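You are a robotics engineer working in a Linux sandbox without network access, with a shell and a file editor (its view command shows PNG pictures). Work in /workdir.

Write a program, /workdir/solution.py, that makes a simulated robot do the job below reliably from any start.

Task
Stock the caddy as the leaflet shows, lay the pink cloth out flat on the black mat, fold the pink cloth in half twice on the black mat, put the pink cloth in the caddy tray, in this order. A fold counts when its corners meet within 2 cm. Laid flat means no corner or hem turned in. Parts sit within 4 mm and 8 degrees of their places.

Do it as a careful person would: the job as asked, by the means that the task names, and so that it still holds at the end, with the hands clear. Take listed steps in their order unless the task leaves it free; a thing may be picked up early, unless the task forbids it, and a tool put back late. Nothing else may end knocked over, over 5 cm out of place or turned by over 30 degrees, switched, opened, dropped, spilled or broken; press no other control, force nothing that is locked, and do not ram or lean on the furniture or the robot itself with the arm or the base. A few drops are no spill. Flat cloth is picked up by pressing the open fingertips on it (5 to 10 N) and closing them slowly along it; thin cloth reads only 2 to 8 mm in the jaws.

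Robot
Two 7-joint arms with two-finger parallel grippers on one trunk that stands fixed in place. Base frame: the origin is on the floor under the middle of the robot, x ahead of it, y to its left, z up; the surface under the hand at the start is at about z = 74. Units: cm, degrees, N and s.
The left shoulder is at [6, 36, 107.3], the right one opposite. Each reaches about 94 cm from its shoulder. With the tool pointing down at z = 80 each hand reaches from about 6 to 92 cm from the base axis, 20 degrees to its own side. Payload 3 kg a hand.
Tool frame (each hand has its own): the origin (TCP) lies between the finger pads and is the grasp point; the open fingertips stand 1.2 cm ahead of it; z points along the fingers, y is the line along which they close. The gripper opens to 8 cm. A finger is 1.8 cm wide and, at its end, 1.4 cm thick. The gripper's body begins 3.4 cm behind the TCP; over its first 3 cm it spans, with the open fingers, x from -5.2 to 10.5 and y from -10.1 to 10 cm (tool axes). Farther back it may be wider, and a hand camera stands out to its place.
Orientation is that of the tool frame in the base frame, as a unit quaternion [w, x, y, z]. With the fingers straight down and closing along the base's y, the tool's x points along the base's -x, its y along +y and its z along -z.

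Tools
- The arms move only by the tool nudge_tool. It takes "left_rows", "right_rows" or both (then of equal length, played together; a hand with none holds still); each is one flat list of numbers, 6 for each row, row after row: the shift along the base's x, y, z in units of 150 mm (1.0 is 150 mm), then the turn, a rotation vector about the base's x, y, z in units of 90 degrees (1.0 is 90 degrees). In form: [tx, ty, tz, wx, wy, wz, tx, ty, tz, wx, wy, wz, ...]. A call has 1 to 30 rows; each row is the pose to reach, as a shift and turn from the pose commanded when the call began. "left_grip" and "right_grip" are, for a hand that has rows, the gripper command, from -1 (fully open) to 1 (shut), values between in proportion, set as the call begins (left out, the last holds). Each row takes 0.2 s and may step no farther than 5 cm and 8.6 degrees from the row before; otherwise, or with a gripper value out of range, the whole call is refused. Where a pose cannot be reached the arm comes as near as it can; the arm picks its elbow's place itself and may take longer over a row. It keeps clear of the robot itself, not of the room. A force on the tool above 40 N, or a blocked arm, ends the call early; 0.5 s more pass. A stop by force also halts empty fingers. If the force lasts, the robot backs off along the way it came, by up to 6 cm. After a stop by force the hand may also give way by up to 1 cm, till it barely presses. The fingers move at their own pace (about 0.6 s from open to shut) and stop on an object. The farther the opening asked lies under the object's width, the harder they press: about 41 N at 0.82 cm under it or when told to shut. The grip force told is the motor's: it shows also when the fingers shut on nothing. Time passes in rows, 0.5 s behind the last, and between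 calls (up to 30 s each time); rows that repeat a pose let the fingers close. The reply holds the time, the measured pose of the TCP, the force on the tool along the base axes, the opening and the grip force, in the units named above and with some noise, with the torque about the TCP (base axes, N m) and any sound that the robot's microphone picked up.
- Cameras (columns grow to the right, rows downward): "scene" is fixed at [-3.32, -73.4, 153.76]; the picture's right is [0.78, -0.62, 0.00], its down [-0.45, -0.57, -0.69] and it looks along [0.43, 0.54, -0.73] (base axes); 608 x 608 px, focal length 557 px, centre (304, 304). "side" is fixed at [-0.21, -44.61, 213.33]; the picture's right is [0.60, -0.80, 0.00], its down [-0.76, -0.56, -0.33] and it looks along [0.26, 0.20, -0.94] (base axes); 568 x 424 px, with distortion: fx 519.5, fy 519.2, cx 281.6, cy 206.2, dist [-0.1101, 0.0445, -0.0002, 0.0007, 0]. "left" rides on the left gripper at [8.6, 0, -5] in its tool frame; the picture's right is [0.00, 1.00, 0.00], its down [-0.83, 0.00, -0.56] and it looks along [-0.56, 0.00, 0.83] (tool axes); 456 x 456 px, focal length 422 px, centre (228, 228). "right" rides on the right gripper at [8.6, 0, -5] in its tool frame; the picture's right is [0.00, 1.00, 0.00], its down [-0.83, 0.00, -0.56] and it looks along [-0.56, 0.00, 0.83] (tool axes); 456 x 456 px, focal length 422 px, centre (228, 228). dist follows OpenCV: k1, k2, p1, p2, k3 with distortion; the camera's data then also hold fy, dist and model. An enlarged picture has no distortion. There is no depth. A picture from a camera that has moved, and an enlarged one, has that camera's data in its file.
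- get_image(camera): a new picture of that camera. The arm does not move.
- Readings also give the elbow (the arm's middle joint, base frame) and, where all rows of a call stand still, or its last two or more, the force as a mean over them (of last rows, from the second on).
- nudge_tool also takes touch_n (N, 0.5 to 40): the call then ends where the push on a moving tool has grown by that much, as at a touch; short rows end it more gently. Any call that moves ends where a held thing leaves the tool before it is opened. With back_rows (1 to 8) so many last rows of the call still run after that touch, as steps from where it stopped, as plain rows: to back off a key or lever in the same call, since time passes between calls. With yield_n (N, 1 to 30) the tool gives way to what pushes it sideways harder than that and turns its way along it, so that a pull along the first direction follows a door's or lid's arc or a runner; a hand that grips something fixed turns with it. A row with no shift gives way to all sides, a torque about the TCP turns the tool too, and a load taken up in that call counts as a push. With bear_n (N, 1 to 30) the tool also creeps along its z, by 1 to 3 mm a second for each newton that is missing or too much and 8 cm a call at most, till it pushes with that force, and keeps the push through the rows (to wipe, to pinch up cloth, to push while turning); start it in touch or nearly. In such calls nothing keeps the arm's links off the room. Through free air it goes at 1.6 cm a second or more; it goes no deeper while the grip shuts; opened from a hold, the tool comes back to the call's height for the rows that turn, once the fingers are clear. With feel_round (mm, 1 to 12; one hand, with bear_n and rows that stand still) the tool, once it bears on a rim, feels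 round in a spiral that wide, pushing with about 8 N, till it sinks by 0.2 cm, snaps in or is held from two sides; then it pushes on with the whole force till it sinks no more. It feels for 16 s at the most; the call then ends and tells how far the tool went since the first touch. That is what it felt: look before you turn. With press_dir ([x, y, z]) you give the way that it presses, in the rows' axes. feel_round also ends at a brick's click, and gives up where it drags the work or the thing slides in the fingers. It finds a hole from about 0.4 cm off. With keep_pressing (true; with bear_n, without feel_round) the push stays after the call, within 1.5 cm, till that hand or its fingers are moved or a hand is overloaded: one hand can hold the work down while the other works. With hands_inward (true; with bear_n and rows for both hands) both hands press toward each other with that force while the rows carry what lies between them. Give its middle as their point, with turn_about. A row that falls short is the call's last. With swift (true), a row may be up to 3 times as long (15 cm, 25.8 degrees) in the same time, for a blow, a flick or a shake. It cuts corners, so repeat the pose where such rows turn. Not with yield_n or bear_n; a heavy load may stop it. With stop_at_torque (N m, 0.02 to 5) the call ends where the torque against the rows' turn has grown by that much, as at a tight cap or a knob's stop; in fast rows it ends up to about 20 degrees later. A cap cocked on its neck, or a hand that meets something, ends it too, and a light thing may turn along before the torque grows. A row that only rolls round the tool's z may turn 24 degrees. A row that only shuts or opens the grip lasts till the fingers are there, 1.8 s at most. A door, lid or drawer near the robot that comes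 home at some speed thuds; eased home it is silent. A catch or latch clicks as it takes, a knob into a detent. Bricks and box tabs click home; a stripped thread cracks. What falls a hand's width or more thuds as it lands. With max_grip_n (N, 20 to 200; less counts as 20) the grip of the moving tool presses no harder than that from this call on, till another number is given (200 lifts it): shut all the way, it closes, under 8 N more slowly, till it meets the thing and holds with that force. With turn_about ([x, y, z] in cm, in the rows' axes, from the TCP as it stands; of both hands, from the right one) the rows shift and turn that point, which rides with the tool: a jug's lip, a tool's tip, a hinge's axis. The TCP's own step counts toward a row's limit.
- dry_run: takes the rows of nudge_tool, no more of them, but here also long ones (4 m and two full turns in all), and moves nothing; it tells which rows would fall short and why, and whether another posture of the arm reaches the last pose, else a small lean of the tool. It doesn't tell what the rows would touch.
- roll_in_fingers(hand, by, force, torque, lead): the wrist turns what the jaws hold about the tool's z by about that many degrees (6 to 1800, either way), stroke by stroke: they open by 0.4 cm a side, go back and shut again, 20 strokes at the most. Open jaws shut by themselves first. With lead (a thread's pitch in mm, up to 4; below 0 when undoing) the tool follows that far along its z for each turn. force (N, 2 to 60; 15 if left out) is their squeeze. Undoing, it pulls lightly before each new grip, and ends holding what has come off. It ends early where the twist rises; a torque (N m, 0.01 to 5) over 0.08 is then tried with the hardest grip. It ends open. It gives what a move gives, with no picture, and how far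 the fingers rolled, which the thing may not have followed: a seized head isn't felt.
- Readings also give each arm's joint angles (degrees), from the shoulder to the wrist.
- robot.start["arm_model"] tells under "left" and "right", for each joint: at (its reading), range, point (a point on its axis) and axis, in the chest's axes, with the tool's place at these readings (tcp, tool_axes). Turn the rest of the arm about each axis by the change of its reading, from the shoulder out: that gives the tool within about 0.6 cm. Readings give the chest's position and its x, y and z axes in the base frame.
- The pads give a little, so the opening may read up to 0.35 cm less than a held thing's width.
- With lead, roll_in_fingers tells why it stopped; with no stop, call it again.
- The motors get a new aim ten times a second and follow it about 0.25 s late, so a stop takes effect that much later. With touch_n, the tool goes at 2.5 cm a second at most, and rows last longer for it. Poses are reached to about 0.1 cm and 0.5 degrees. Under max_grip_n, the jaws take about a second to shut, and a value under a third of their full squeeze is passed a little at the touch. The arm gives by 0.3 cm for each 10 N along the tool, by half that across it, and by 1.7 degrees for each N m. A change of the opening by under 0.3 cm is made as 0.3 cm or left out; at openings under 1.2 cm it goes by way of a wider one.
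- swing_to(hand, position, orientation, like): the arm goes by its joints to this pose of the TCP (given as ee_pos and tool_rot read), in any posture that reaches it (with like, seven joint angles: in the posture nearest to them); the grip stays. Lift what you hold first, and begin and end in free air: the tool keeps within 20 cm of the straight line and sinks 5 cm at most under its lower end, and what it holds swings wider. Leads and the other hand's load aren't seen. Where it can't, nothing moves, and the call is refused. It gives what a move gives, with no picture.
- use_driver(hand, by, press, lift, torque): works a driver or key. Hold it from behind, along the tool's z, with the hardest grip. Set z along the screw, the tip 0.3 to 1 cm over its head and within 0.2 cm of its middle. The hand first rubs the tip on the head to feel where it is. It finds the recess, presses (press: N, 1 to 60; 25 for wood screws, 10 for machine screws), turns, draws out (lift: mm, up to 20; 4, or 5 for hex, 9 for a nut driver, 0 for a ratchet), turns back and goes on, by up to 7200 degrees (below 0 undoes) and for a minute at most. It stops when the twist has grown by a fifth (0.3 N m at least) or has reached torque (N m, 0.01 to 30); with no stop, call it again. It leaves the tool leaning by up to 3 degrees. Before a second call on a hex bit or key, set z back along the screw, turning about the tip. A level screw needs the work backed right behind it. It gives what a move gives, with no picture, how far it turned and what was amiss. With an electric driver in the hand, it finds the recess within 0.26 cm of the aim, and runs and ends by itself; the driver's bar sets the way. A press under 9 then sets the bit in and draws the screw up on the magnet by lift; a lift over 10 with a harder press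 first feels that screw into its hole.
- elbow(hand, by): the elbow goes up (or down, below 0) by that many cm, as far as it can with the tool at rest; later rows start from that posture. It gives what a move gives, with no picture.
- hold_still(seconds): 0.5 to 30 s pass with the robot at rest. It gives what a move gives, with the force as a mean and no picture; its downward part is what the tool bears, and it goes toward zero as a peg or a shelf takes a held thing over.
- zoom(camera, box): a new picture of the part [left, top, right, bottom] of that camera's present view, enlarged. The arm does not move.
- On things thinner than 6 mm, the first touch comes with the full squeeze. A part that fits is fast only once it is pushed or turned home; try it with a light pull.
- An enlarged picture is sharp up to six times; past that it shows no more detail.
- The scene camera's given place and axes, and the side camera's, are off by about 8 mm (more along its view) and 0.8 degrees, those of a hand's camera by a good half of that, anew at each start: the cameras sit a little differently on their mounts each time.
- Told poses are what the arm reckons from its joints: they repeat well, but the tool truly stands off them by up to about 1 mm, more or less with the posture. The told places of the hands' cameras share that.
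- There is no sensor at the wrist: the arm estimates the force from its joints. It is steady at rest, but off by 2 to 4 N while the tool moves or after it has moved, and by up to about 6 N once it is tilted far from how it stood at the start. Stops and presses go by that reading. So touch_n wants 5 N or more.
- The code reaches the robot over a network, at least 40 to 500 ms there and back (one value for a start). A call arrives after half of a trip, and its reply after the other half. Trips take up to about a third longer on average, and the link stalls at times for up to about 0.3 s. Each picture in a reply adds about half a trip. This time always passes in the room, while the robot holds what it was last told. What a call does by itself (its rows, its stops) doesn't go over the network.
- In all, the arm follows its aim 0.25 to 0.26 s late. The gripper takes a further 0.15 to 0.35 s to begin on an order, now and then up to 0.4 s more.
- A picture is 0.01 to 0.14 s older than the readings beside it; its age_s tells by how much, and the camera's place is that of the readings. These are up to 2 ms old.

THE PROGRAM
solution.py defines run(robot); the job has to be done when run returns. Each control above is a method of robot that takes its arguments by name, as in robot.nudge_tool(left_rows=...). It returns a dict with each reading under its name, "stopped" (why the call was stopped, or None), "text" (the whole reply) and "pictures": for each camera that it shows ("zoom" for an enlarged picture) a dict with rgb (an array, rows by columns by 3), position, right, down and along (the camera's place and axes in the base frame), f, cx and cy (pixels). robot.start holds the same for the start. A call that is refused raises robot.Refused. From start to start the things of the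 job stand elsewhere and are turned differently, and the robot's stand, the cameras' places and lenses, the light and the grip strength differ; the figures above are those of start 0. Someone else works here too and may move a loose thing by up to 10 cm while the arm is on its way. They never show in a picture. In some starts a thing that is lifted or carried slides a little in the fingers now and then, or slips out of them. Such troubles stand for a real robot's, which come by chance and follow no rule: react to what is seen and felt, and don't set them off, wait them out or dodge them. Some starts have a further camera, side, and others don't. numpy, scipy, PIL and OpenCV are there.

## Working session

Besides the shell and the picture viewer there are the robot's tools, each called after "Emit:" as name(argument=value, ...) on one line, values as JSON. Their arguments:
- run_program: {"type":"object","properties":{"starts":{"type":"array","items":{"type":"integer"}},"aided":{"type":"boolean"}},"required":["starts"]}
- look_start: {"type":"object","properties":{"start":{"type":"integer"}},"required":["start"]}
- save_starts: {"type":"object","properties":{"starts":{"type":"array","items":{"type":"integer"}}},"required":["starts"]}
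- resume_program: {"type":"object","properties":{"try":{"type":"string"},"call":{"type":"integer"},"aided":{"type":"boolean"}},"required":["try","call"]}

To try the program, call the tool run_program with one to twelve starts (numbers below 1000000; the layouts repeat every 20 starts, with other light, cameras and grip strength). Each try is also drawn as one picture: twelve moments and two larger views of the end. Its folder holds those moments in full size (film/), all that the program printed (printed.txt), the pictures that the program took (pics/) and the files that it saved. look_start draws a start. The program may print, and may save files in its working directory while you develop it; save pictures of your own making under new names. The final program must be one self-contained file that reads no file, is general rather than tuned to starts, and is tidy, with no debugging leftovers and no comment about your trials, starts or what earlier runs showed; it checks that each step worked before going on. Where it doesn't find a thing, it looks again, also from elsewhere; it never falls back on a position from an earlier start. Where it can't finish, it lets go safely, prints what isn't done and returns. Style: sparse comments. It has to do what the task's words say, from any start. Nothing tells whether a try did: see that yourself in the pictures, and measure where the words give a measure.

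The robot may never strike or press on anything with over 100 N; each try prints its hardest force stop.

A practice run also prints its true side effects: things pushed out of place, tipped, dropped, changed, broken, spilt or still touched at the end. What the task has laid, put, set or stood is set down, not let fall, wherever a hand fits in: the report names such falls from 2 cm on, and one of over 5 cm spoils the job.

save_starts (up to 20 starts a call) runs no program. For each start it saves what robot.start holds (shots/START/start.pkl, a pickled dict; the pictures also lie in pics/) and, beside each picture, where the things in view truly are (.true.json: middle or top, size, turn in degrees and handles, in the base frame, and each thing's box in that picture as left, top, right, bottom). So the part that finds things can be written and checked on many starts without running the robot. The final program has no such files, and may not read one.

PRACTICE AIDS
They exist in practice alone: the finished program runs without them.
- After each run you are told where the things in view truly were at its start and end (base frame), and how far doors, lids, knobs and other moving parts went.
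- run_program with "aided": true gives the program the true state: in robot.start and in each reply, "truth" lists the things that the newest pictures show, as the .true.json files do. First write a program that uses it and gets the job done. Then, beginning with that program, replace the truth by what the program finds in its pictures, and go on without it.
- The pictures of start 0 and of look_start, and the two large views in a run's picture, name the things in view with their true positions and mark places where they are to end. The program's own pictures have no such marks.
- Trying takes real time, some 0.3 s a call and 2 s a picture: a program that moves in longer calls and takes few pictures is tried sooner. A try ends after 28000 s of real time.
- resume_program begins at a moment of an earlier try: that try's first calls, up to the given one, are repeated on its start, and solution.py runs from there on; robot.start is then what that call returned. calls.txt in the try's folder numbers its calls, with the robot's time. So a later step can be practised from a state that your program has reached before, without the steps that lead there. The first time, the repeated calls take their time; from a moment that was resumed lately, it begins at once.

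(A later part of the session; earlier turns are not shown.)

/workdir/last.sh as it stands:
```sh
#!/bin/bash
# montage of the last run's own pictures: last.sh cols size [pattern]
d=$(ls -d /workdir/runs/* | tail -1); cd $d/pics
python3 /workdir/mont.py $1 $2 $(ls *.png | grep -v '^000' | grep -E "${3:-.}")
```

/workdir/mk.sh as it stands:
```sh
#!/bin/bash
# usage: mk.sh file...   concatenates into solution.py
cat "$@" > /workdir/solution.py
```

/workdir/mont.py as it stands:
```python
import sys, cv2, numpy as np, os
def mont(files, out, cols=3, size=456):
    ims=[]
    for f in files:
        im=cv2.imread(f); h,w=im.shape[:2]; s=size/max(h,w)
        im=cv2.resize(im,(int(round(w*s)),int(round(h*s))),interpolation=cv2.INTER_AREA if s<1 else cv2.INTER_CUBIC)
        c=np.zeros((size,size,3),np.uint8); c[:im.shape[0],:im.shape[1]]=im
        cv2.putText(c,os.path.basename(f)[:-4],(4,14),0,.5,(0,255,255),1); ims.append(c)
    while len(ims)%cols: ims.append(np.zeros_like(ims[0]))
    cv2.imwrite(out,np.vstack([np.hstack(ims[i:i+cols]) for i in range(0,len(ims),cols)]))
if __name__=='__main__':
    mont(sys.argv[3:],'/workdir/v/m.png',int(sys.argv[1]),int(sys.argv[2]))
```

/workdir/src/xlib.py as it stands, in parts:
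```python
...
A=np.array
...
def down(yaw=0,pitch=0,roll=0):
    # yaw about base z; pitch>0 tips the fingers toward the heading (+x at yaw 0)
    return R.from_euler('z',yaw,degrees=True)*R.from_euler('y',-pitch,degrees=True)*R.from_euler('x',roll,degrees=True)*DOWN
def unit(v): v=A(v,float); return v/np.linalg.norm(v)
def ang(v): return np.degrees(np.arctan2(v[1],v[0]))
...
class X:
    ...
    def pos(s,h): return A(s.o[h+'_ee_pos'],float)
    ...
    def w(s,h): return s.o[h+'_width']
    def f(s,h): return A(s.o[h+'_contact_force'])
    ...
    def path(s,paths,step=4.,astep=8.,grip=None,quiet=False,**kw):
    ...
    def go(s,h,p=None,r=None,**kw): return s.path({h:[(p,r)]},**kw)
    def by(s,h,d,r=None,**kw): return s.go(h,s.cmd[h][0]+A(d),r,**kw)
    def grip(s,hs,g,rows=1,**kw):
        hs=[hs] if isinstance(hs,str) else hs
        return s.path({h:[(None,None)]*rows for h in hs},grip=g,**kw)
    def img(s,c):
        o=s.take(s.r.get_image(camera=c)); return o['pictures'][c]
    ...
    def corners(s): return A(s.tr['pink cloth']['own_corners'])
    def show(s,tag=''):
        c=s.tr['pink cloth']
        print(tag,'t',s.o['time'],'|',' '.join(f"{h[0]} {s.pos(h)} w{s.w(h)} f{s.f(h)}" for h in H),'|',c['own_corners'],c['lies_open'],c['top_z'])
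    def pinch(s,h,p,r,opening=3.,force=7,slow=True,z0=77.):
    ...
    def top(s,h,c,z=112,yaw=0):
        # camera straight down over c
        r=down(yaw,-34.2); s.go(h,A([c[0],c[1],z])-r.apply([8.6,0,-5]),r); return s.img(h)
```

Emit:
resume_program(try="011_start0", call=33, aided=true)

```text
start 0: the program ran to its end; ended at 122 s after 34 calls; force stops 0; side effects: care cloth is still touched; picture: runs/012_start0/film.png
truly, at the start (base frame, cm): spray bottle middle [41.8, -59.6, 79.7], turned 163.0 degrees; glue stick middle [34.1, -53.5, 78.6], turned 84.0 degrees; oil dropper middle [36.2, -37.7, 78.4], turned -85.0 degrees; tube of nozzle needles middle [34.7, -31.7, 78.3], turned -90.0 degrees; pink cloth middle [56.8, 28.4, 76.0], its own corners [[45.3, 24.0, 74.1], [56.9, 26.7, 74.1], [64.9, 39.3, 74.1], [56.2, 21.8, 74.1]], 25% lying open; black mat top [48.2, -8.0, 74.3], turned -90.0 degrees; caddy tray top [49.7, -44.5, 74.7], turned -90.0 degrees; leaflet middle [81.2, -15.0, 87.3], turned -97.0 degrees; cleaning caddy middle [49.7, -41.8, 75.6], turned -90.0 degrees
truly, at the end (base frame, cm): spray bottle middle [41.8, -59.6, 79.7], turned 163.0 degrees; glue stick middle [34.1, -53.5, 78.6], turned 84.0 degrees; oil dropper middle [36.2, -37.7, 78.4], turned -85.0 degrees; tube of nozzle needles middle [34.7, -31.7, 78.3], turned -90.0 degrees; pink cloth middle [43.1, 0.2, 75.0], its own corners [[40.8, -18.9, 76.2], [56.4, 2.4, 74.8], [38.4, 17.5, 74.6], [53.1, -3.8, 74.5]], 45% lying open; black mat top [48.2, -8.0, 74.3], turned -90.0 degrees; caddy tray top [49.7, -44.5, 74.7], turned -90.0 degrees; leaflet middle [81.2, -15.0, 87.3], turned -97.0 degrees
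   down [50.4  -5.75 75.62] [-0.2  0.4  8.6]
   shut [50.43 -5.8  75.64] [-0.7  0.   6.3] 0.3
 t 88.1 | l [49.96 25.02 77.05] w0.26 f[-0.5 -2.3 -1.3] r [50.34 -5.82 79.29] w0.22 f[ 1.9  0.9 -0.1] | [[51.3, -8.1, 79.3], [47.8, 0.8, 75.2], [48.9, 25.1, 74.2], [55.4, 0.0, 77.1]] 0.32 79.5
 t 93.9 | l [ 41.96  12.01 106.02] w0.26 f[-0.1 -0.4 -2. ] r [ 41.95 -12.02 105.66] w0.22 f[ 0.8 -1.3  1.2] | [[42.9, -14.2, 105.7], [37.5, -1.9, 85.0], [40.9, 12.2, 103.2], [45.6, -9.4, 99.8]] 0.24 106.2
 t 97.7 | l [ 42.03  12.95 106.02] w0.26 f[ 0.1 -1.3 -1. ] r [ 41.94 -13.02 105.7 ] w0.22 f[ 1.2  0.7 -1.5] | [[42.9, -15.1, 105.7], [37.7, -1.6, 85.4], [40.9, 13.1, 103.2], [45.4, -9.8, 99.9]] 0.26 106.2
 t 100.4 | l [ 42.03  14.   105.98] w0.26 f[-0.4 -1.6 -1.1] r [ 41.89 -13.98 105.69] w0.22 f[-2.2 -0.6 -0.6] | [[42.9, -16.1, 105.7], [37.8, -1.3, 85.9], [40.9, 14.3, 103.2], [44.8, -10.0, 99.9]] 0.26 106.2
 t 103.1 | l [ 42.02  15.01 106.  ] w0.26 f[ 0.8 -1.9  0. ] r [ 41.91 -14.97 105.67] w0.22 f[-0.2  0.8 -0.1] | [[42.9, -17.1, 105.7], [39.5, -0.5, 86.1], [40.9, 15.2, 103.2], [44.6, -10.1, 100.3]] 0.25 106.1
 t 105.8 | l [ 41.97  15.97 105.96] w0.26 f[ 0.3 -2.7 -1. ] r [ 41.94 -16.04 105.67] w0.22 f[ 1.6  3.8 -0.6] | [[42.9, -18.2, 105.7], [40.7, -0.5, 86.8], [40.9, 16.2, 103.1], [44.8, -9.4, 99.2]] 0.22 106.1
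 t 108.5 | l [ 42.    16.97 105.99] w0.26 f[ 1.3 -5.1 -0.4] r [ 41.87 -16.95 105.67] w0.22 f[1.7 2.9 1.1] | [[42.9, -19.1, 105.7], [41.1, -0.3, 87.8], [40.9, 17.4, 103.2], [43.7, -5.8, 93.0]] 0.19 107.1
 t 115.9 | l [40.08 16.97 77.08] w0.26 f[ 2.1 -2.   1. ] r [ 39.91 -16.88  76.74] w0.22 f[-0.8  2.7  0.9] | [[40.8, -19.2, 76.6], [56.4, 2.1, 74.8], [38.4, 17.4, 74.7], [53.4, -4.2, 74.5]] 0.43 77.7
 t 121.9 | l [40.02 17.05 77.01] w0.22 f[ 1.3  0.5 -1. ] r [ 54.18  -5.01 108.77] w5.0 f[-1.3  0.   0.4] | [[40.8, -18.9, 76.2], [56.4, 2.4, 74.8], [38.4, 17.5, 74.6], [53.1, -3.8, 74.5]] 0.45 77.2
```

```bash
cd /workdir; ./last.sh 4 340
```

```text
(no output)
```

View /workdir/v/m.png

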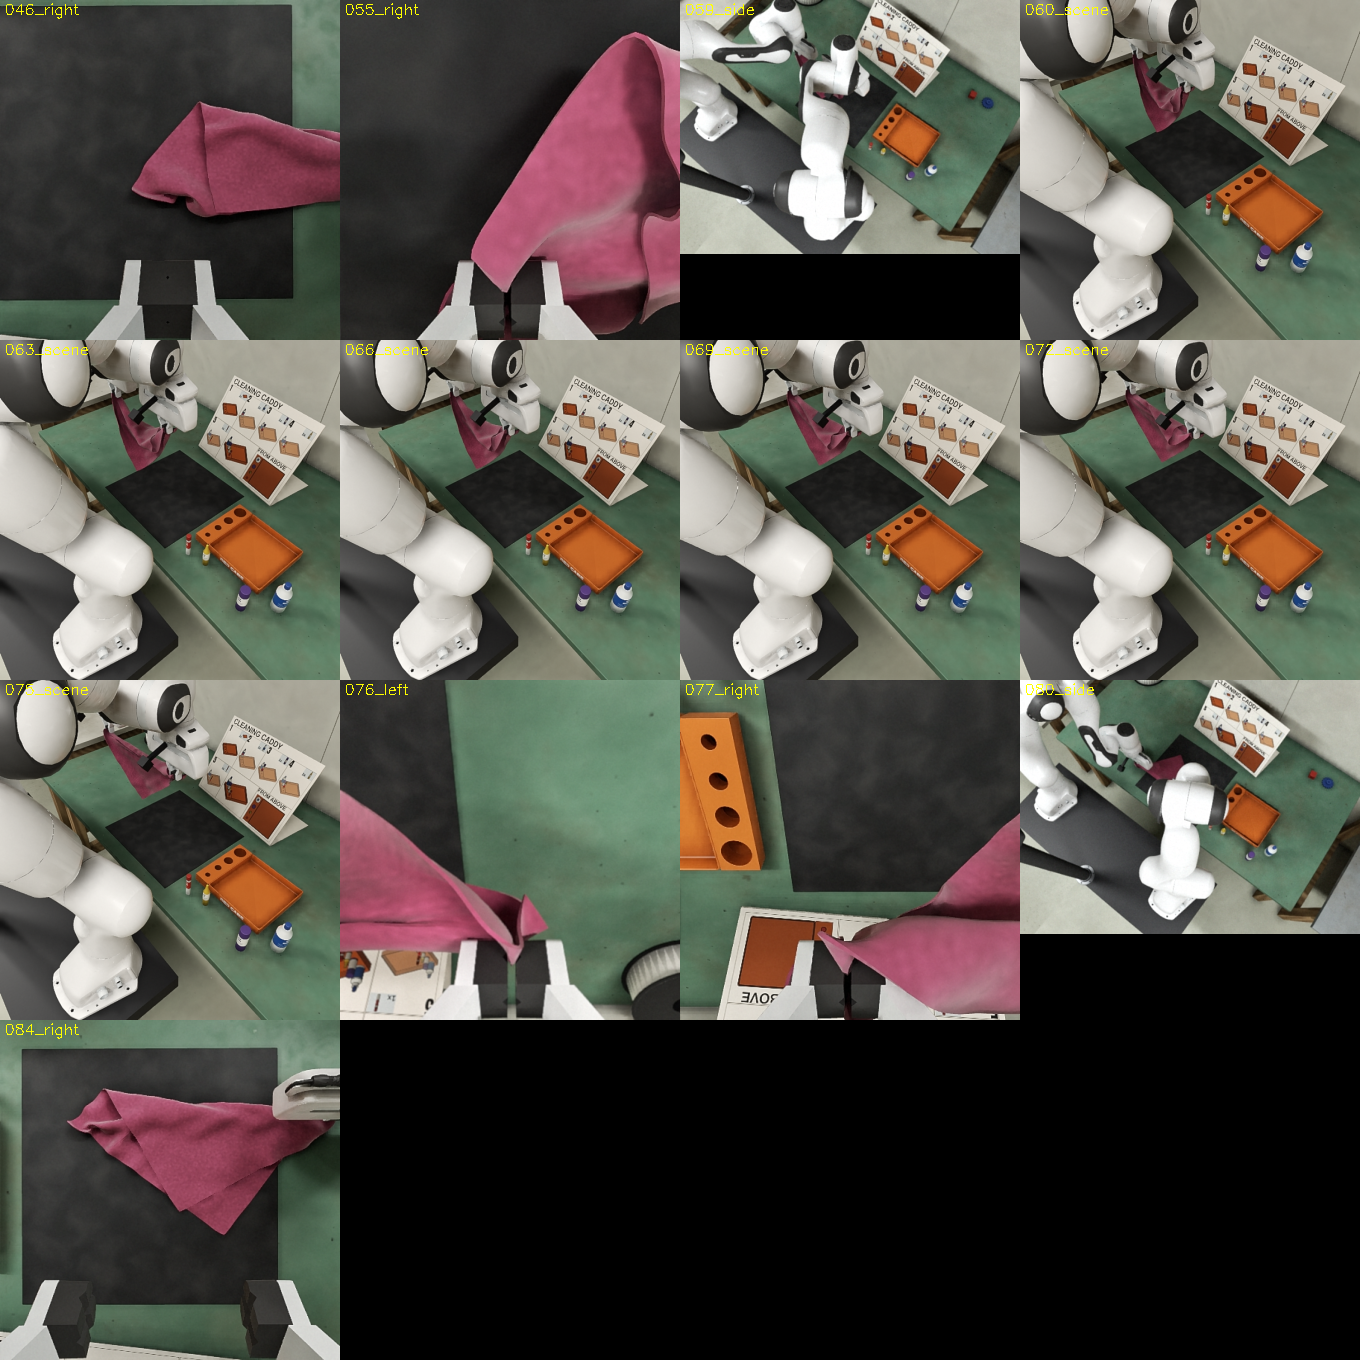

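```bash
cd /workdir; cat >> src/xlib.py <<'EOF'
    def taut(s,c,z,d0,dmax,r=None,th=7):
        r=r or {h:down(0) for h in H}
        d=d0
        while True:
            s.path({'left':[([c[0],c[1]+d/2,z],r['left'])],'right':[([c[0],c[1]-d/2,z],r['right'])]},step=2)
            t=s.f('right')[1]-s.f('left')[1]; print('  d',d,'T',round(t,1))
            if t>th or d>=dmax: return d
            d+=1
EOF
cat > src/e.py <<'EOF'
def run(robot):
    x=X(robot)
    k=x.corners()[1]; e=unit([-0.76,0.65,0]); n=unit([-0.65,-0.76,0])
    x.pinch('right',k+e*4.2+n*2,down(ang(e)-90),opening=5,slow=False,z0=78)
    x.by('right',[0,0,4]); x.img('right'); x.show()
    d=x.taut([48,-6],112,21,28)
    x.img('side'); x.img('scene'); x.img('left'); x.img('right'); x.show()
    d-=0.7
    P=[(62,108),(62,102),(54,91),(44,81),(37,76)]
    x.path({'left':[([a,-6+d/2,b],None) for a,b in P],'right':[([a,-6-d/2,b],None) for a,b in P]},step=2)
    x.img('side'); x.show()
    x.grip(H,5,rows=2); x.img('side'); x.show()
    x.path({h:[(x.cmd[h][0]+[0,0,15],None)] for h in H}); x.go('left',[40,35,105]); x.top('right',[50,-5],z=122); x.show()
EOF
./mk.sh src/xlib.py src/e.py; tail -1 runs/012*/calls.txt
```

```text
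67 122.1 s get_image
```

Emit:
resume_program(try="012_start0", call=67, aided=true)

```text
start 0: the program ran to its end; ended at 164 s after 21 calls; force stops 0; side effects: none; picture: runs/013_start0/film.png
truly, at the start (base frame, cm): spray bottle middle [41.8, -59.6, 79.7], turned 163.0 degrees; glue stick middle [34.1, -53.5, 78.6], turned 84.0 degrees; oil dropper middle [36.2, -37.7, 78.4], turned -85.0 degrees; tube of nozzle needles middle [34.7, -31.7, 78.3], turned -90.0 degrees; pink cloth middle [56.8, 28.4, 76.0], its own corners [[45.3, 24.0, 74.1], [56.9, 26.7, 74.1], [64.9, 39.3, 74.1], [56.2, 21.8, 74.1]], 25% lying open; black mat top [48.2, -8.0, 74.3], turned -90.0 degrees; caddy tray top [49.7, -44.5, 74.7], turned -90.0 degrees; leaflet middle [81.2, -15.0, 87.3], turned -97.0 degrees; cleaning caddy middle [49.7, -41.8, 75.6], turned -90.0 degrees
truly, at the end (base frame, cm): spray bottle middle [41.8, -59.6, 79.7], turned 163.0 degrees; glue stick middle [34.1, -53.5, 78.6], turned 84.0 degrees; oil dropper middle [36.2, -37.7, 78.4], turned -85.0 degrees; tube of nozzle needles middle [34.7, -31.7, 78.3], turned -90.0 degrees; pink cloth middle [42.0, -8.2, 75.1], its own corners [[58.9, -15.0, 74.4], [39.7, -18.7, 75.0], [35.3, 4.7, 74.8], [43.7, -16.3, 74.4]], 41% lying open; black mat top [48.2, -8.0, 74.3], turned -90.0 degrees; caddy tray top [49.7, -44.5, 74.7], turned -90.0 degrees; leaflet middle [81.2, -15.0, 87.3], turned -97.0 degrees
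   down [51.96  3.66 75.64] [-1.   1.   8.4]
   shut [51.91  3.74 75.65] [-1.6  2.8  6.6] 0.26
 t 138.1 | l [40.05 16.99 77.01] w0.22 f[ 4.1 -1.3 -1.2] r [51.8   3.64 79.12] w0.26 f[-0.2  2.3 -0.1] | [[40.7, -18.8, 76.4], [53.6, 4.6, 75.2], [38.4, 17.5, 74.7], [52.6, -2.4, 74.5]] 0.42 79.3
  SHORT left 1.4 5.3 [-2.1, -8.4, 39.3, 119.2, 3.4, 66.5, 30.9] 
  SHORT right 0.49 4.9 [15.6, -15.4, 7.9, 127.7, 4.5, 68.5, 25.8] 
  d 21 T 33.4
 t 143.2 | l [ 47.03   3.52 111.77] w0.37 f[-20.9 -16.8  -7.1] r [ 48.42 -16.26 112.09] w0.26 f[22.1 16.6  5.2] | [[46.2, -17.7, 86.1], [50.1, -16.8, 108.0], [45.6, 4.6, 109.4], [46.9, -18.9, 101.8]] 0.14 112.2
  SHORT left 1.08 5.3 [13.4, 25.5, 23.8, 141.7, -35.3, 17.1, 69.1] 
  SHORT right 0.48 5.0 [25.4, 17.7, 4.1, 157.4, -9.1, 4.4, 38.2] 
 t 152.2 | l [37.27  4.11 76.17] w0.22 f[  2.3 -20.5   1.2] r [ 36.98 -16.12  76.  ] w0.26 f[-0.3 19.8  2.4] | [[58.9, -15.1, 74.4], [39.2, -18.6, 74.9], [35.1, 5.6, 75.8], [43.8, -16.3, 74.4]] 0.4 77.1
  SHORT left 0.65 2.5 [19.7, 25.9, 18.8, 143.2, -42.4, 12.9, 73.7] 
 t 155.8 | l [37.35  3.8  76.42] w5.0 f[-0.1 -1.  -0.8] r [ 37.1  -15.87  76.19] w5.0 f[-0.9  1.   1.3] | [[58.9, -15.0, 74.4], [39.7, -18.6, 75.1], [35.5, 4.6, 75.2], [43.7, -16.3, 74.4]] 0.41 77.4
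  SHORT left 1.3 2.6 [0.6, -3.4, 45.3, 150.4, 3.2, 29.6, 38.9] 
  SHORT right 0.66 3.0 [-0.4, -16.8, 35.2, 162.3, 26.5, 32.6, 15.7] 
 t 163.3 | l [ 39.99  34.99 105.02] w5.0 f[ 0.3 -2.6 -1.7] r [ 54.26  -5.07 112.98] w5.0 f[-1.5  2.1 -0.9] | [[58.9, -15.0, 74.4], [39.7, -18.7, 75.0], [35.3, 4.7, 74.8], [43.7, -16.3, 74.4]] 0.41 77.7
```

```bash
cd /workdir; ./last.sh 4 340; tail -1 runs/013*/calls.txt
```

```text
88 163.5 s get_image
```

View /workdir/v/m.png

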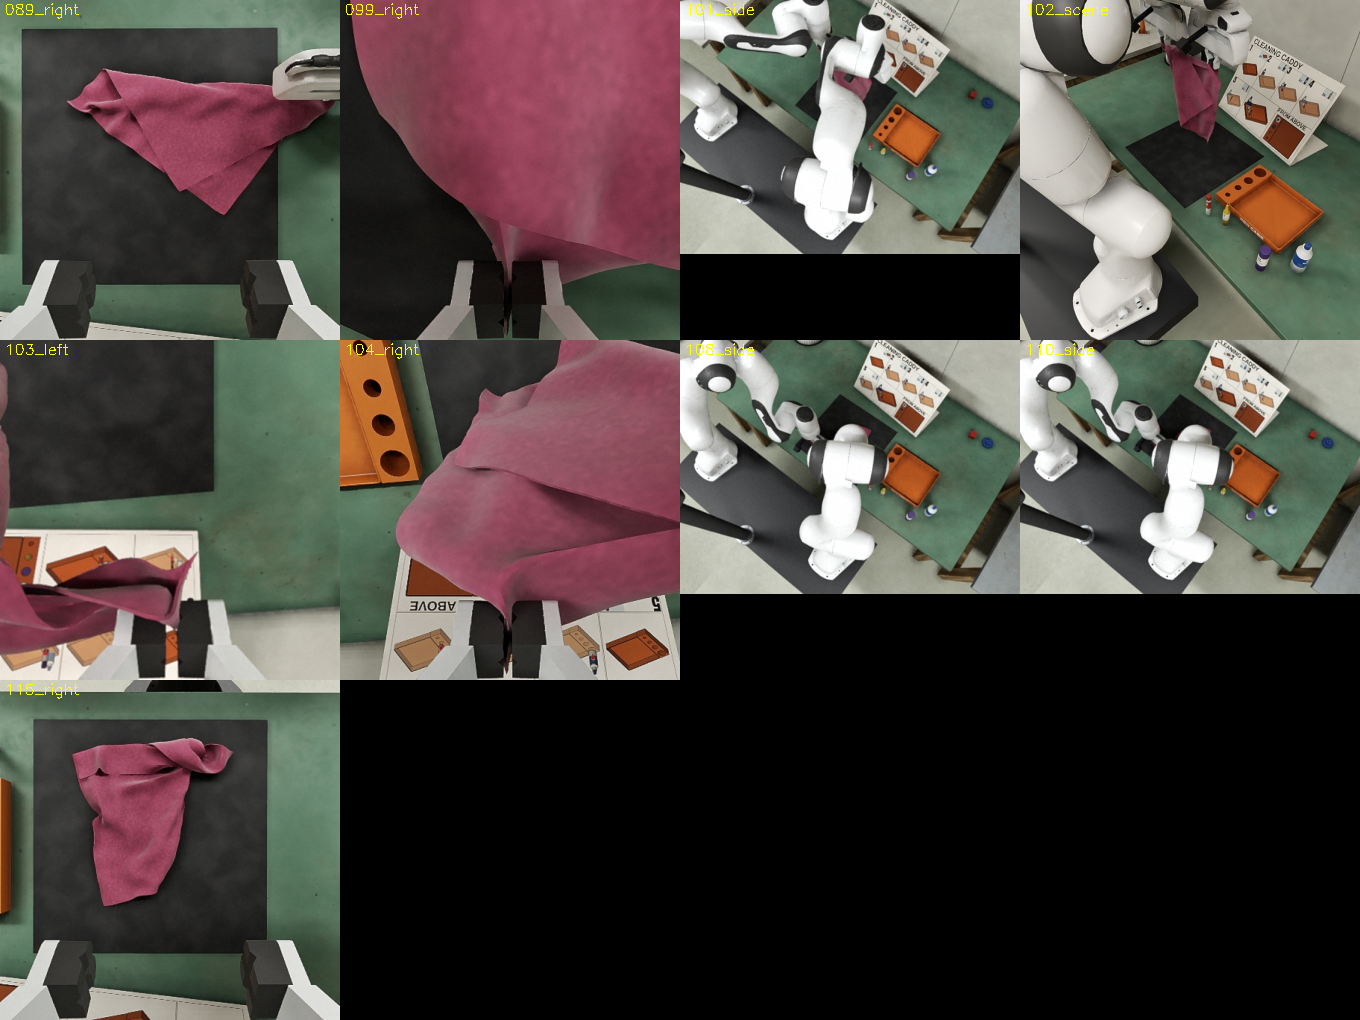

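```bash
cd /workdir; cat > src/e.py <<'EOF'
def run(robot):
    x=X(robot)
    k=x.corners()[3]; b=unit([-1,0.05,0])
    x.pinch('right',k+b*3.8,down(90),opening=5,slow=False,z0=78)
    x.by('right',[0,0,4]); x.img('right'); x.show()
    x.path({'left':[([46,14,100],down(-45))],'right':[([46,-5,100],down(90))]},step=2)
    d=x.taut([48,-6],112,19,28,r={'left':down(-45),'right':down(60)})
    x.img('side'); x.img('scene'); x.img('left'); x.img('right'); x.show()
    d-=0.7
    P=[(62,108),(62,102),(54,91),(44,81),(37,76)]
    x.path({'left':[([a,-6+d/2,b],None) for a,b in P],'right':[([a,-6-d/2,b],None) for a,b in P]},step=2)
    x.img('side'); x.show()
    x.grip(H,5,rows=2); x.img('side'); x.show()
    x.path({h:[(x.cmd[h][0]+[0,0,15],None)] for h in H}); x.go('left',[40,35,105]); x.top('right',[50,-5],z=122); x.show()
EOF
./mk.sh src/xlib.py src/e.py
```

```text
(no output)
```

Emit:
resume_program(try="012_start0", call=67, aided=true)

```text
start 0: the program ran to its end; ended at 170 s after 27 calls; force stops 0; side effects: none; picture: runs/014_start0/film.png
truly, at the start (base frame, cm): spray bottle middle [41.8, -59.6, 79.7], turned 163.0 degrees; glue stick middle [34.1, -53.5, 78.6], turned 84.0 degrees; oil dropper middle [36.2, -37.7, 78.4], turned -85.0 degrees; tube of nozzle needles middle [34.7, -31.7, 78.3], turned -90.0 degrees; pink cloth middle [56.8, 28.4, 76.0], its own corners [[45.3, 24.0, 74.1], [56.9, 26.7, 74.1], [64.9, 39.3, 74.1], [56.2, 21.8, 74.1]], 25% lying open; black mat top [48.2, -8.0, 74.3], turned -90.0 degrees; caddy tray top [49.7, -44.5, 74.7], turned -90.0 degrees; leaflet middle [81.2, -15.0, 87.3], turned -97.0 degrees; cleaning caddy middle [49.7, -41.8, 75.6], turned -90.0 degrees
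truly, at the end (base frame, cm): spray bottle middle [41.8, -59.6, 79.7], turned 163.0 degrees; glue stick middle [34.1, -53.5, 78.6], turned 84.0 degrees; oil dropper middle [36.2, -37.7, 78.4], turned -85.0 degrees; tube of nozzle needles middle [34.7, -31.7, 78.3], turned -90.0 degrees; pink cloth middle [45.2, -7.1, 74.6], its own corners [[56.6, -23.2, 75.3], [59.3, 6.0, 74.8], [38.7, 8.5, 74.4], [39.8, -19.8, 74.6]], 77% lying open; black mat top [48.2, -8.0, 74.3], turned -90.0 degrees; caddy tray top [49.7, -44.5, 74.7], turned -90.0 degrees; leaflet middle [81.2, -15.0, 87.3], turned -97.0 degrees
   down [49.37 -3.57 75.71] [-1.6 -0.5  7.9]
   shut [49.4  -3.57 75.73] [-0.8  1.2  7. ] 0.3
 t 139.1 | l [39.99 16.98 77.01] w0.22 f[ 1.6 -0.3 -0.9] r [49.24 -3.59 79.37] w0.3 f[ 0.4 -0.6  0. ] | [[40.7, -18.9, 76.4], [56.4, 2.4, 74.8], [38.4, 17.4, 74.6], [50.2, -3.9, 77.1]] 0.43 80.1
  d 19 T -0.2
  d 20 T 1.0
  d 21 T 2.6
  d 22 T 4.0
  d 23 T 0.9
  d 24 T 10.5
 t 149.8 | l [ 47.89   5.86 112.03] w0.22 f[ 0.5 -6.3 -1.3] r [ 47.87 -17.9  111.74] w0.3 f[ 1.6  4.2 -1.3] | [[46.5, -22.8, 88.6], [47.6, 5.8, 86.7], [47.2, 7.4, 109.8], [48.3, -18.5, 109.3]] 0.17 112.4
 t 158.9 | l [37.04  5.62 76.15] w0.22 f[ 2.8 -3.   1.8] r [ 36.97 -17.62  75.85] w0.3 f[2.  1.5 3.1] | [[56.6, -23.3, 75.3], [59.7, 5.9, 74.8], [37.2, 7.5, 74.6], [38.0, -18.6, 74.5]] 0.77 76.5
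 t 161.4 | l [36.97  5.67 76.05] w5.03 f[ 0.5 -2.3 -0.3] r [ 36.87 -17.69  75.78] w5.03 f[-0.5  1.1  1.3] | [[56.6, -23.2, 75.3], [59.3, 6.0, 74.8], [38.6, 8.5, 74.4], [39.7, -19.7, 74.5]] 0.77 76.4
 t 169.8 | l [ 40.01  34.97 104.96] w5.03 f[-1.  -1.1 -1.7] r [ 54.22  -5.01 112.71] w5.03 f[-1.7  2.5 -0.3] | [[56.6, -23.2, 75.3], [59.3, 6.0, 74.8], [38.7, 8.5, 74.4], [39.8, -19.8, 74.6]] 0.77 76.7
```

```bash
cd /workdir; ./last.sh 4 300 'right|scene'; tail -1 runs/014*/calls.txt
```

```text
94 170.0 s get_image
```

View /workdir/v/m.png

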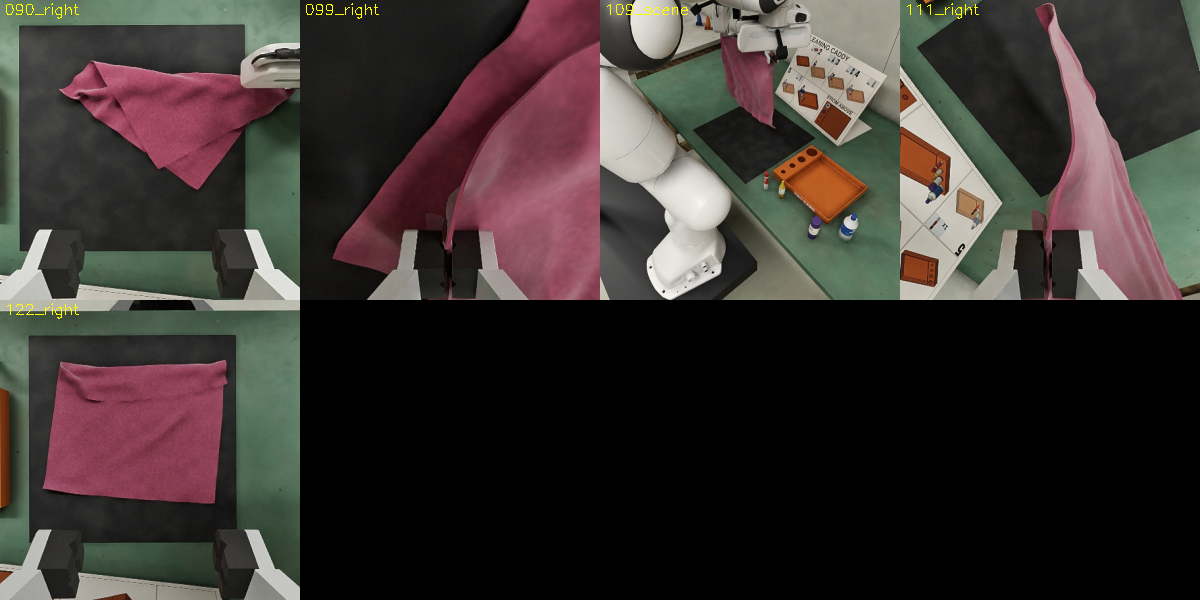

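```bash
cd /workdir
cat >> src/xlib.py <<'EOF'
    def both(s,pl,pr,rl=None,rr=None,**kw): return s.path({'left':[(pl,rl)],'right':[(pr,rr)]},**kw)
    def pinch2(s,p,r,opening=5,force=7):
        s.path({h:[([p[h][0],p[h][1],max(84,s.cmd[h][0][2])],r[h]),([p[h][0],p[h][1],77],r[h])] for h in p},grip=opening)
        for h in p:
            s.go(h,[p[h][0],p[h][1],74.8],step=0.5,touch_n=5)
        s.grip(list(p),opening,rows=3,bear_n=force)
        s.grip(list(p),0,rows=6,bear_n=force)
        print('   shut',[(s.pos(h),s.f(h),s.w(h)) for h in p])
EOF
cat > src/e.py <<'EOF'
def run(robot):
    x=X(robot)
    k=x.corners(); e=unit(k[1]-k[0]); n=A([-e[1],e[0],0]); a=ang(e)-90
    x.pinch2({'right':k[0]+unit(e+n)*4.2,'left':k[1]+unit(n-e)*4.2},{'right':down(a+45),'left':down(a-45)})
    x.img('left');x.img('right');x.show()
    x.path({h:[(x.cmd[h][0]+[-3,0,8],None)] for h in H},step=2)
    d=x.taut([42,-6.5],110,21,28,r={'left':down(-45),'right':down(45)})
    x.img('scene'); x.show()
    d-=1
    P=[(33,104),(42,93),(52,82),(60,76)]
    x.path({'left':[([a,-6.5+d/2,b],None) for a,b in P],'right':[([a,-6.5-d/2,b],None) for a,b in P]},step=2)
    x.img('side'); x.show()
    x.grip(H,5,rows=2); x.img('side'); x.show()
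    x.path({h:[(x.cmd[h][0]+[0,0,15],None)] for h in H}); x.go('left',[40,35,105],down(0)); x.top('right',[50,-5],z=122); x.show()
EOF
./mk.sh src/xlib.py src/e.py
```

```text
(no output)
```

Emit:
resume_program(try="014_start0", call=94, aided=true)

```text
start 0: the program ran to its end; ended at 216 s after 25 calls; force stops 0; side effects: none; picture: runs/015_start0/film.png
truly, at the start (base frame, cm): spray bottle middle [41.8, -59.6, 79.7], turned 163.0 degrees; glue stick middle [34.1, -53.5, 78.6], turned 84.0 degrees; oil dropper middle [36.2, -37.7, 78.4], turned -85.0 degrees; tube of nozzle needles middle [34.7, -31.7, 78.3], turned -90.0 degrees; pink cloth middle [56.8, 28.4, 76.0], its own corners [[45.3, 24.0, 74.1], [56.9, 26.7, 74.1], [64.9, 39.3, 74.1], [56.2, 21.8, 74.1]], 25% lying open; black mat top [48.2, -8.0, 74.3], turned -90.0 degrees; caddy tray top [49.7, -44.5, 74.7], turned -90.0 degrees; leaflet middle [81.2, -15.0, 87.3], turned -97.0 degrees; cleaning caddy middle [49.7, -41.8, 75.6], turned -90.0 degrees
truly, at the end (base frame, cm): spray bottle middle [41.8, -59.6, 79.7], turned 163.0 degrees; glue stick middle [34.1, -53.5, 78.6], turned 84.0 degrees; oil dropper middle [36.2, -37.7, 78.4], turned -85.0 degrees; tube of nozzle needles middle [34.7, -31.7, 78.3], turned -90.0 degrees; pink cloth middle [45.6, 5.9, 75.5], its own corners [[43.9, 8.0, 74.4], [59.6, 7.1, 74.4], [49.8, 18.1, 74.1], [37.6, -1.5, 75.3]], 39% lying open; black mat top [48.2, -8.0, 74.3], turned -90.0 degrees; caddy tray top [49.7, -44.5, 74.7], turned -90.0 degrees; leaflet middle [81.2, -15.0, 87.3], turned -97.0 degrees
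   shut [(array([ 54.04, -19.94,  75.65]), array([1.2, 0.2, 5.6]), 0.07), (array([56.21,  3.29, 75.65]), array([ 1. , -0.4,  6.9]), 0.22)]
 t 186.1 | l [56.21  3.29 75.65] w0.22 f[ 1.  -0.4  6.9] r [ 54.04 -19.94  75.65] w0.07 f[1.2 0.2 5.6] | [[55.6, -21.5, 74.4], [57.8, 4.7, 74.3], [39.3, 8.5, 74.4], [40.3, -19.9, 74.6]] 0.74 76.7
  STOP stopped in row 3 (right hand): the held thing left the tool; the commanded pose is now the measured one
  d 21 T 1.2
  d 22 T 2.0
  d 23 T 1.6
  d 24 T 3.6
  d 25 T 4.3
  d 26 T 2.2
  d 27 T 3.8
  d 28 T 4.8
 t 199.4 | l [ 41.96   7.51 110.08] w0.22 f[ 0.6 -2.4 -1. ] r [ 41.95 -20.49 109.98] w0.04 f[-0.3  2.4 -0.8] | [[45.3, 10.6, 86.5], [43.1, 8.0, 107.2], [45.4, 14.0, 93.5], [43.4, 2.2, 79.3]] 0.17 109.9
 t 205.9 | l [59.97  7.04 76.1 ] w0.22 f[-0.5 -0.4  2.9] r [ 59.97 -20.02  75.96] w0.04 f[-1.1 -1.5  0.4] | [[43.9, 8.0, 74.4], [59.6, 7.1, 74.4], [49.7, 18.0, 74.1], [37.7, -1.4, 75.4]] 0.39 79.6
 t 208.0 | l [59.92  7.04 75.99] w5.03 f[ 0.5 -1.5 -0.2] r [ 59.94 -20.02  75.97] w5.0 f[-0.7 -1.3  0.6] | [[43.9, 8.0, 74.4], [59.6, 7.1, 74.4], [49.8, 18.1, 74.1], [37.6, -1.5, 75.3]] 0.39 79.4
 t 215.6 | l [ 39.96  35.02 104.98] w5.03 f[ 0.3 -1.2  0.1] r [ 54.29  -4.99 113.01] w5.0 f[-2.1  0.1  0.1] | [[43.9, 8.0, 74.4], [59.6, 7.1, 74.4], [49.8, 18.1, 74.1], [37.6, -1.5, 75.3]] 0.39 79.4
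```

```bash
cd /workdir; ./last.sh 5 280 'right|scene|left'; tail -1 runs/015*/calls.txt
```

```text
119 215.8 s get_image
```

View /workdir/v/m.png

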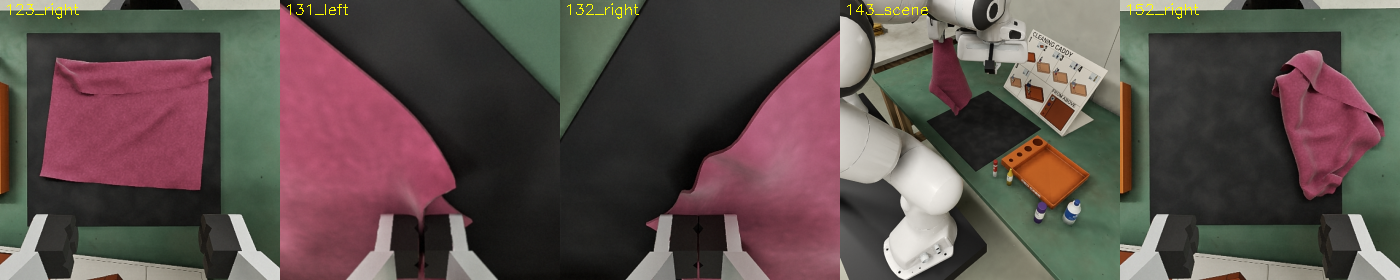

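```bash
cd /workdir; cat > src/e.py <<'EOF'
def run(robot):
    x=X(robot)
    k=x.corners(); e=unit(k[1]-k[0]); n=A([-e[1],e[0],0]); a=ang(e)-90
    x.pinch2({'right':k[0]+unit(e+n)*4.8,'left':k[1]+unit(n-e)*4.8},{'right':down(a+45),'left':down(a-45)},opening=6)
    for h in H:
        for t in range(3):
            if x.w(h)>0.15: break
            x.grip(h,6,rows=2,bear_n=7); x.grip(h,0,rows=6,bear_n=7); print('again',h,x.w(h))
    x.img('left');x.img('right');x.show()
    x.path({h:[(x.cmd[h][0]+[-3,0,8],None)] for h in H},step=2)
    d=x.taut([42,-6.5],110,20,28,r={'left':down(-45),'right':down(45)})
    x.img('scene'); x.show()
    d-=1
    P=[(33,104),(42,93),(52,82),(60,76)]
    x.path({'left':[([a,-6.5+d/2,b],None) for a,b in P],'right':[([a,-6.5-d/2,b],None) for a,b in P]},step=2)
    x.img('side'); x.show()
    x.grip(H,6,rows=2); x.img('side'); x.show()
    x.path({h:[(x.cmd[h][0]+[0,0,15],None)] for h in H}); x.go('left',[40,35,105],down(0)); x.top('right',[50,-5],z=122); x.show()
EOF
./mk.sh src/xlib.py src/e.py
```

```text
(no output)
```

Emit:
resume_program(try="014_start0", call=94, aided=true)

```text
start 0: the program ran to its end; ended at 226 s after 23 calls; force stops 0; side effects: none; picture: runs/016_start0/film.png
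truly, at the start (base frame, cm): spray bottle middle [41.8, -59.6, 79.7], turned 163.0 degrees; glue stick middle [34.1, -53.5, 78.6], turned 84.0 degrees; oil dropper middle [36.2, -37.7, 78.4], turned -85.0 degrees; tube of nozzle needles middle [34.7, -31.7, 78.3], turned -90.0 degrees; pink cloth middle [56.8, 28.4, 76.0], its own corners [[45.3, 24.0, 74.1], [56.9, 26.7, 74.1], [64.9, 39.3, 74.1], [56.2, 21.8, 74.1]], 25% lying open; black mat top [48.2, -8.0, 74.3], turned -90.0 degrees; caddy tray top [49.7, -44.5, 74.7], turned -90.0 degrees; leaflet middle [81.2, -15.0, 87.3], turned -97.0 degrees; cleaning caddy middle [49.7, -41.8, 75.6], turned -90.0 degrees
truly, at the end (base frame, cm): spray bottle middle [41.8, -59.6, 79.7], turned 163.0 degrees; glue stick middle [34.1, -53.5, 78.6], turned 84.0 degrees; oil dropper middle [36.2, -37.7, 78.4], turned -85.0 degrees; tube of nozzle needles middle [34.7, -31.7, 78.3], turned -90.0 degrees; pink cloth middle [49.4, -6.2, 74.7], its own corners [[57.6, -20.0, 74.4], [63.0, 7.6, 74.7], [35.3, 8.3, 74.7], [36.7, -20.7, 74.4]], 86% lying open; black mat top [48.2, -8.0, 74.3], turned -90.0 degrees; caddy tray top [49.7, -44.5, 74.7], turned -90.0 degrees; leaflet middle [81.2, -15.0, 87.3], turned -97.0 degrees
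   shut [(array([ 53.64, -19.6 ,  75.63]), array([ 1.4, -0.1, 10.5]), 0.15), (array([55.75,  2.91, 75.64]), array([1.5, 0.9, 7.3]), 0.22)]
again right 0.37
 t 195.6 | l [55.74  2.84 75.66] w0.22 f[ 0.3 -0.3  7.9] r [ 53.58 -19.43  75.64] w0.37 f[1.5 3.2 7.2] | [[55.2, -21.2, 74.4], [57.3, 4.2, 74.3], [39.6, 8.6, 74.4], [40.6, -19.9, 74.6]] 0.73 76.7
  d 20 T 0.6
  d 21 T 2.9
  d 22 T 6.4
  d 23 T 17.2
 t 205.2 | l [ 41.88   4.74 109.65] w0.22 f[ 0.  -8.7 -1.5] r [ 41.87 -17.88 109.8 ] w0.18 f[0.2 8.5 0.4] | [[42.3, -20.4, 106.6], [43.0, 5.7, 106.8], [38.9, 8.1, 85.4], [37.3, -20.2, 86.3]] 0.18 110.2
 t 211.6 | l [59.88  4.46 75.68] w0.22 f[-0.5 -3.8  0.2] r [ 59.9  -17.52  75.87] w0.18 f[-0.9  2.3  3.1] | [[57.8, -20.4, 74.4], [61.1, 5.9, 74.4], [35.3, 8.3, 74.7], [36.7, -20.7, 74.4]] 0.84 76.3
 t 218.7 | l [59.85  4.59 75.67] w6.03 f[ 0.6 -2.5  2.6] r [ 59.84 -17.53  75.91] w5.96 f[ 2.6  0.5 -0.8] | [[57.6, -19.9, 74.4], [62.9, 7.7, 74.4], [35.3, 8.3, 74.7], [36.7, -20.7, 74.4]] 0.84 76.5
 t 225.6 | l [ 39.86  34.99 104.58] w6.07 f[-0.7 -1.  -1.3] r [ 54.21  -5.17 112.79] w5.96 f[-0.6  0.9  0. ] | [[57.6, -20.0, 74.4], [63.0, 7.6, 74.7], [35.3, 8.3, 74.7], [36.7, -20.7, 74.4]] 0.86 76.3
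```

```bash
cd /workdir; ./last.sh 5 280 'right|scene|left'; tail -1 runs/016*/calls.txt
```

```text
117 225.8 s get_image
```

View /workdir/v/m.png

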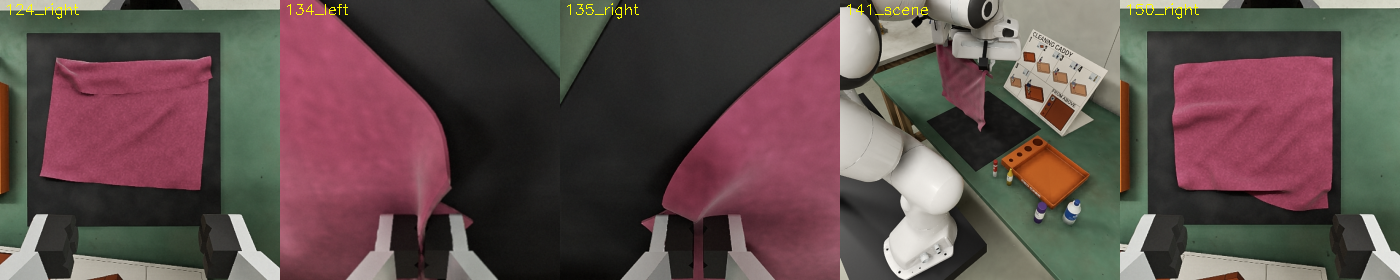

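```bash
cd /workdir; cat > src/e.py <<'EOF'
def run(robot):
    x=X(robot)
    x.both([38,8,90],[38,-20,90],down(0),down(0))
    def trial(h,op,force,inn,edge,mg=200,slow=0):
        k=x.corners()
        e=unit(k[2]-k[3]); e[2]=0; n=A([e[1],-e[0],0]); a=ang(e)-90
        c,s=(k[2],-1) if h=='left' else (k[3],1)
        p=c+e*s*(inn+op/2)+n*edge
        o='left' if h=='right' else 'right'
        x.go(h,[p[0],p[1],78],down(a),grip=op,max_grip_n=mg)
        x.go(h,[p[0],p[1],75.7],step=1.2)
        x.grip(h,op,rows=3,bear_n=force)
        t=x.o['time']
        if slow:
            for g in np.arange(op-slow,1.19,-slow): x.grip(h,g,rows=1,bear_n=force)
        x.grip(h,0,rows=4,bear_n=force); w=x.w(h); z=x.pos(h)[2]; f=x.f(h)[2]; t=x.o['time']-t
        x.img(h); k2=x.corners(); i=2 if h=='left' else 3
        x.by(h,[0,0,2]); w2=x.w(h)
        x.by(h,[0,0,-1.9]); 
        x.grip(h,op,rows=1); x.by(h,[0,0,3]); x.img('side')
        print(h,'op',op,'F',force,'inn',inn,'edge',edge,'mg',mg,'slow',slow,'-> w',w,w2,'z',z,'f',f,'t',round(t,1),'corner moved',(k2[i]-k[i]),'after',x.corners()[i]-k[i],x.tr['pink cloth']['lies_open'])
    for args in [(4,7,1.4,1.4),(5,7,1.4,1.4),(4,7,1.4,1.4,20),(4,10,1.4,1.4),(4,4,1.4,1.4),(4,7,1.4,1.4,200,0.5),(5,7,0.8,1.4),(3,7,1.4,1.4)]:
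        for h in H: trial(h,*args)
    x.both([40,35,105],[40,-20,100]); x.top('right',[50,-5],z=122); x.show()
EOF
./mk.sh src/xlib.py src/e.py
```

```text
(no output)
```

Emit:
resume_program(try="016_start0", call=117, aided=true)

```text
start 0: the program ran to its end; ended at 442 s after 174 calls; force stops 34, the hardest at 61 N; side effects: none; picture: runs/017_start0/film.png
truly, at the start (base frame, cm): spray bottle middle [41.8, -59.6, 79.7], turned 163.0 degrees; glue stick middle [34.1, -53.5, 78.6], turned 84.0 degrees; oil dropper middle [36.2, -37.7, 78.4], turned -85.0 degrees; tube of nozzle needles middle [34.7, -31.7, 78.3], turned -90.0 degrees; pink cloth middle [56.8, 28.4, 76.0], its own corners [[45.3, 24.0, 74.1], [56.9, 26.7, 74.1], [64.9, 39.3, 74.1], [56.2, 21.8, 74.1]], 25% lying open; black mat top [48.2, -8.0, 74.3], turned -90.0 degrees; caddy tray top [49.7, -44.5, 74.7], turned -90.0 degrees; leaflet middle [81.2, -15.0, 87.3], turned -97.0 degrees; cleaning caddy middle [49.7, -41.8, 75.6], turned -90.0 degrees
truly, at the end (base frame, cm): spray bottle middle [41.8, -59.6, 79.7], turned 163.0 degrees; glue stick middle [34.1, -53.5, 78.6], turned 84.0 degrees; oil dropper middle [36.2, -37.7, 78.4], turned -85.0 degrees; tube of nozzle needles middle [34.7, -31.7, 78.3], turned -90.0 degrees; pink cloth middle [47.9, -6.5, 74.8], its own corners [[57.6, -20.0, 74.4], [62.0, 7.5, 74.9], [35.0, -0.5, 74.4], [37.4, -16.9, 74.4]], 78% lying open; black mat top [48.2, -8.0, 74.3], turned -90.0 degrees; caddy tray top [49.7, -44.5, 74.7], turned -90.0 degrees; leaflet middle [81.2, -15.0, 87.3], turned -97.0 degrees
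imit at 40 N (the readings are from after the stop) (hand on the other arm); the commanded pose is now the measured one
  STOP stopped in row 4 (left hand): the force on the tool passed its limit at 54 N (the readings are from after the stop) (hand on the other arm); the commanded pose is now the measured one
left op 5 F 7 inn 0.8 edge 1.4 mg 200 slow 0 -> w 0.26 0.26 z 76.12 f 5.9 t 3.1 corner moved [ 0.3 -1.9  0. ] after [ 0.3 -1.7  0. ] 0.77
  SHORT right 2.68 2.8 [17.8, 16.6, 7.5, 160.4, -17.1, 3.5, 40.2] 
  STOP stopped in row 3 (right hand): the force on the tool passed its limit at 59 N (the readings are from after the stop) (hand on the other arm); the commanded pose is now the measured one
  STOP stopped in row 1 (right hand): the force on the tool passed its limit at 40 N (the readings are from after the stop); the commanded pose is now the measured one
right op 5 F 7 inn 0.8 edge 1.4 mg 200 slow 0 -> w 0.3 0.3 z 75.65 f 2.8 t 2.4 corner moved [0.1 2.1 0.1] after [ 0.5  0.5 -0.1] 0.77
  STOP stopped in row 2 (left hand): the force on the tool passed its limit at 40 N (the readings are from after the stop); the commanded pose is now the measured one
  STOP stopped in row 5 (left hand): the force on the tool passed its limit at 50 N (the readings are from after the stop) (hand on the other arm); the commanded pose is now the measured one
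  STOP stopped in row 1 (right hand): the force on the tool passed its limit at 40 N (the readings are from after the stop); the commanded pose is now the measured one
left op 3 F 7 inn 1.4 edge 1.4 mg 200 slow 0 -> w 0.0 0.0 z 76.15 f 2.7 t 2.0 corner moved [0.  0.1 0. ] after [0.  0.1 0. ] 0.78
  STOP stopped in row 1 (right hand): the force on the tool passed its limit at 46 N (the readings are from after the stop) (hand on the other arm); the commanded pose is now the measured one
  SHORT right 0.66 0.7 [7.2, 16.9, 19.2, 159.8, -11.7, 2.9, 33.5] 
  STOP stopped in row 1 (left hand): the force on the tool passed its limit at 40 N (the readings are from after the stop); the commanded pose is now the measured one
right op 3 F 7 inn 1.4 edge 1.4 mg 200 slow 0 -> w 0.3 0.3 z 76.1 f 5.8 t 1.9 corner moved [ 1.3  1.7 -0.2] after [ 1.2  1.5 -0.2] 0.78
  SHORT left 1.71 1.9 [-126.6, 67.2, 121.4, 155.1, -36.7, 70.6, 33.3] 
 t 441.6 | l [ 39.89  36.7  104.7 ] w3.0 f[ 0.3 -2.4 -1.5] r [ 54.36  -5.   113.03] w3.0 f[ 0.4 -0.8  0.1] | [[57.6, -20.0, 74.4], [62.0, 7.5, 74.9], [35.0, -0.5, 74.4], [37.4, -16.9, 74.4]] 0.78 77.2
```

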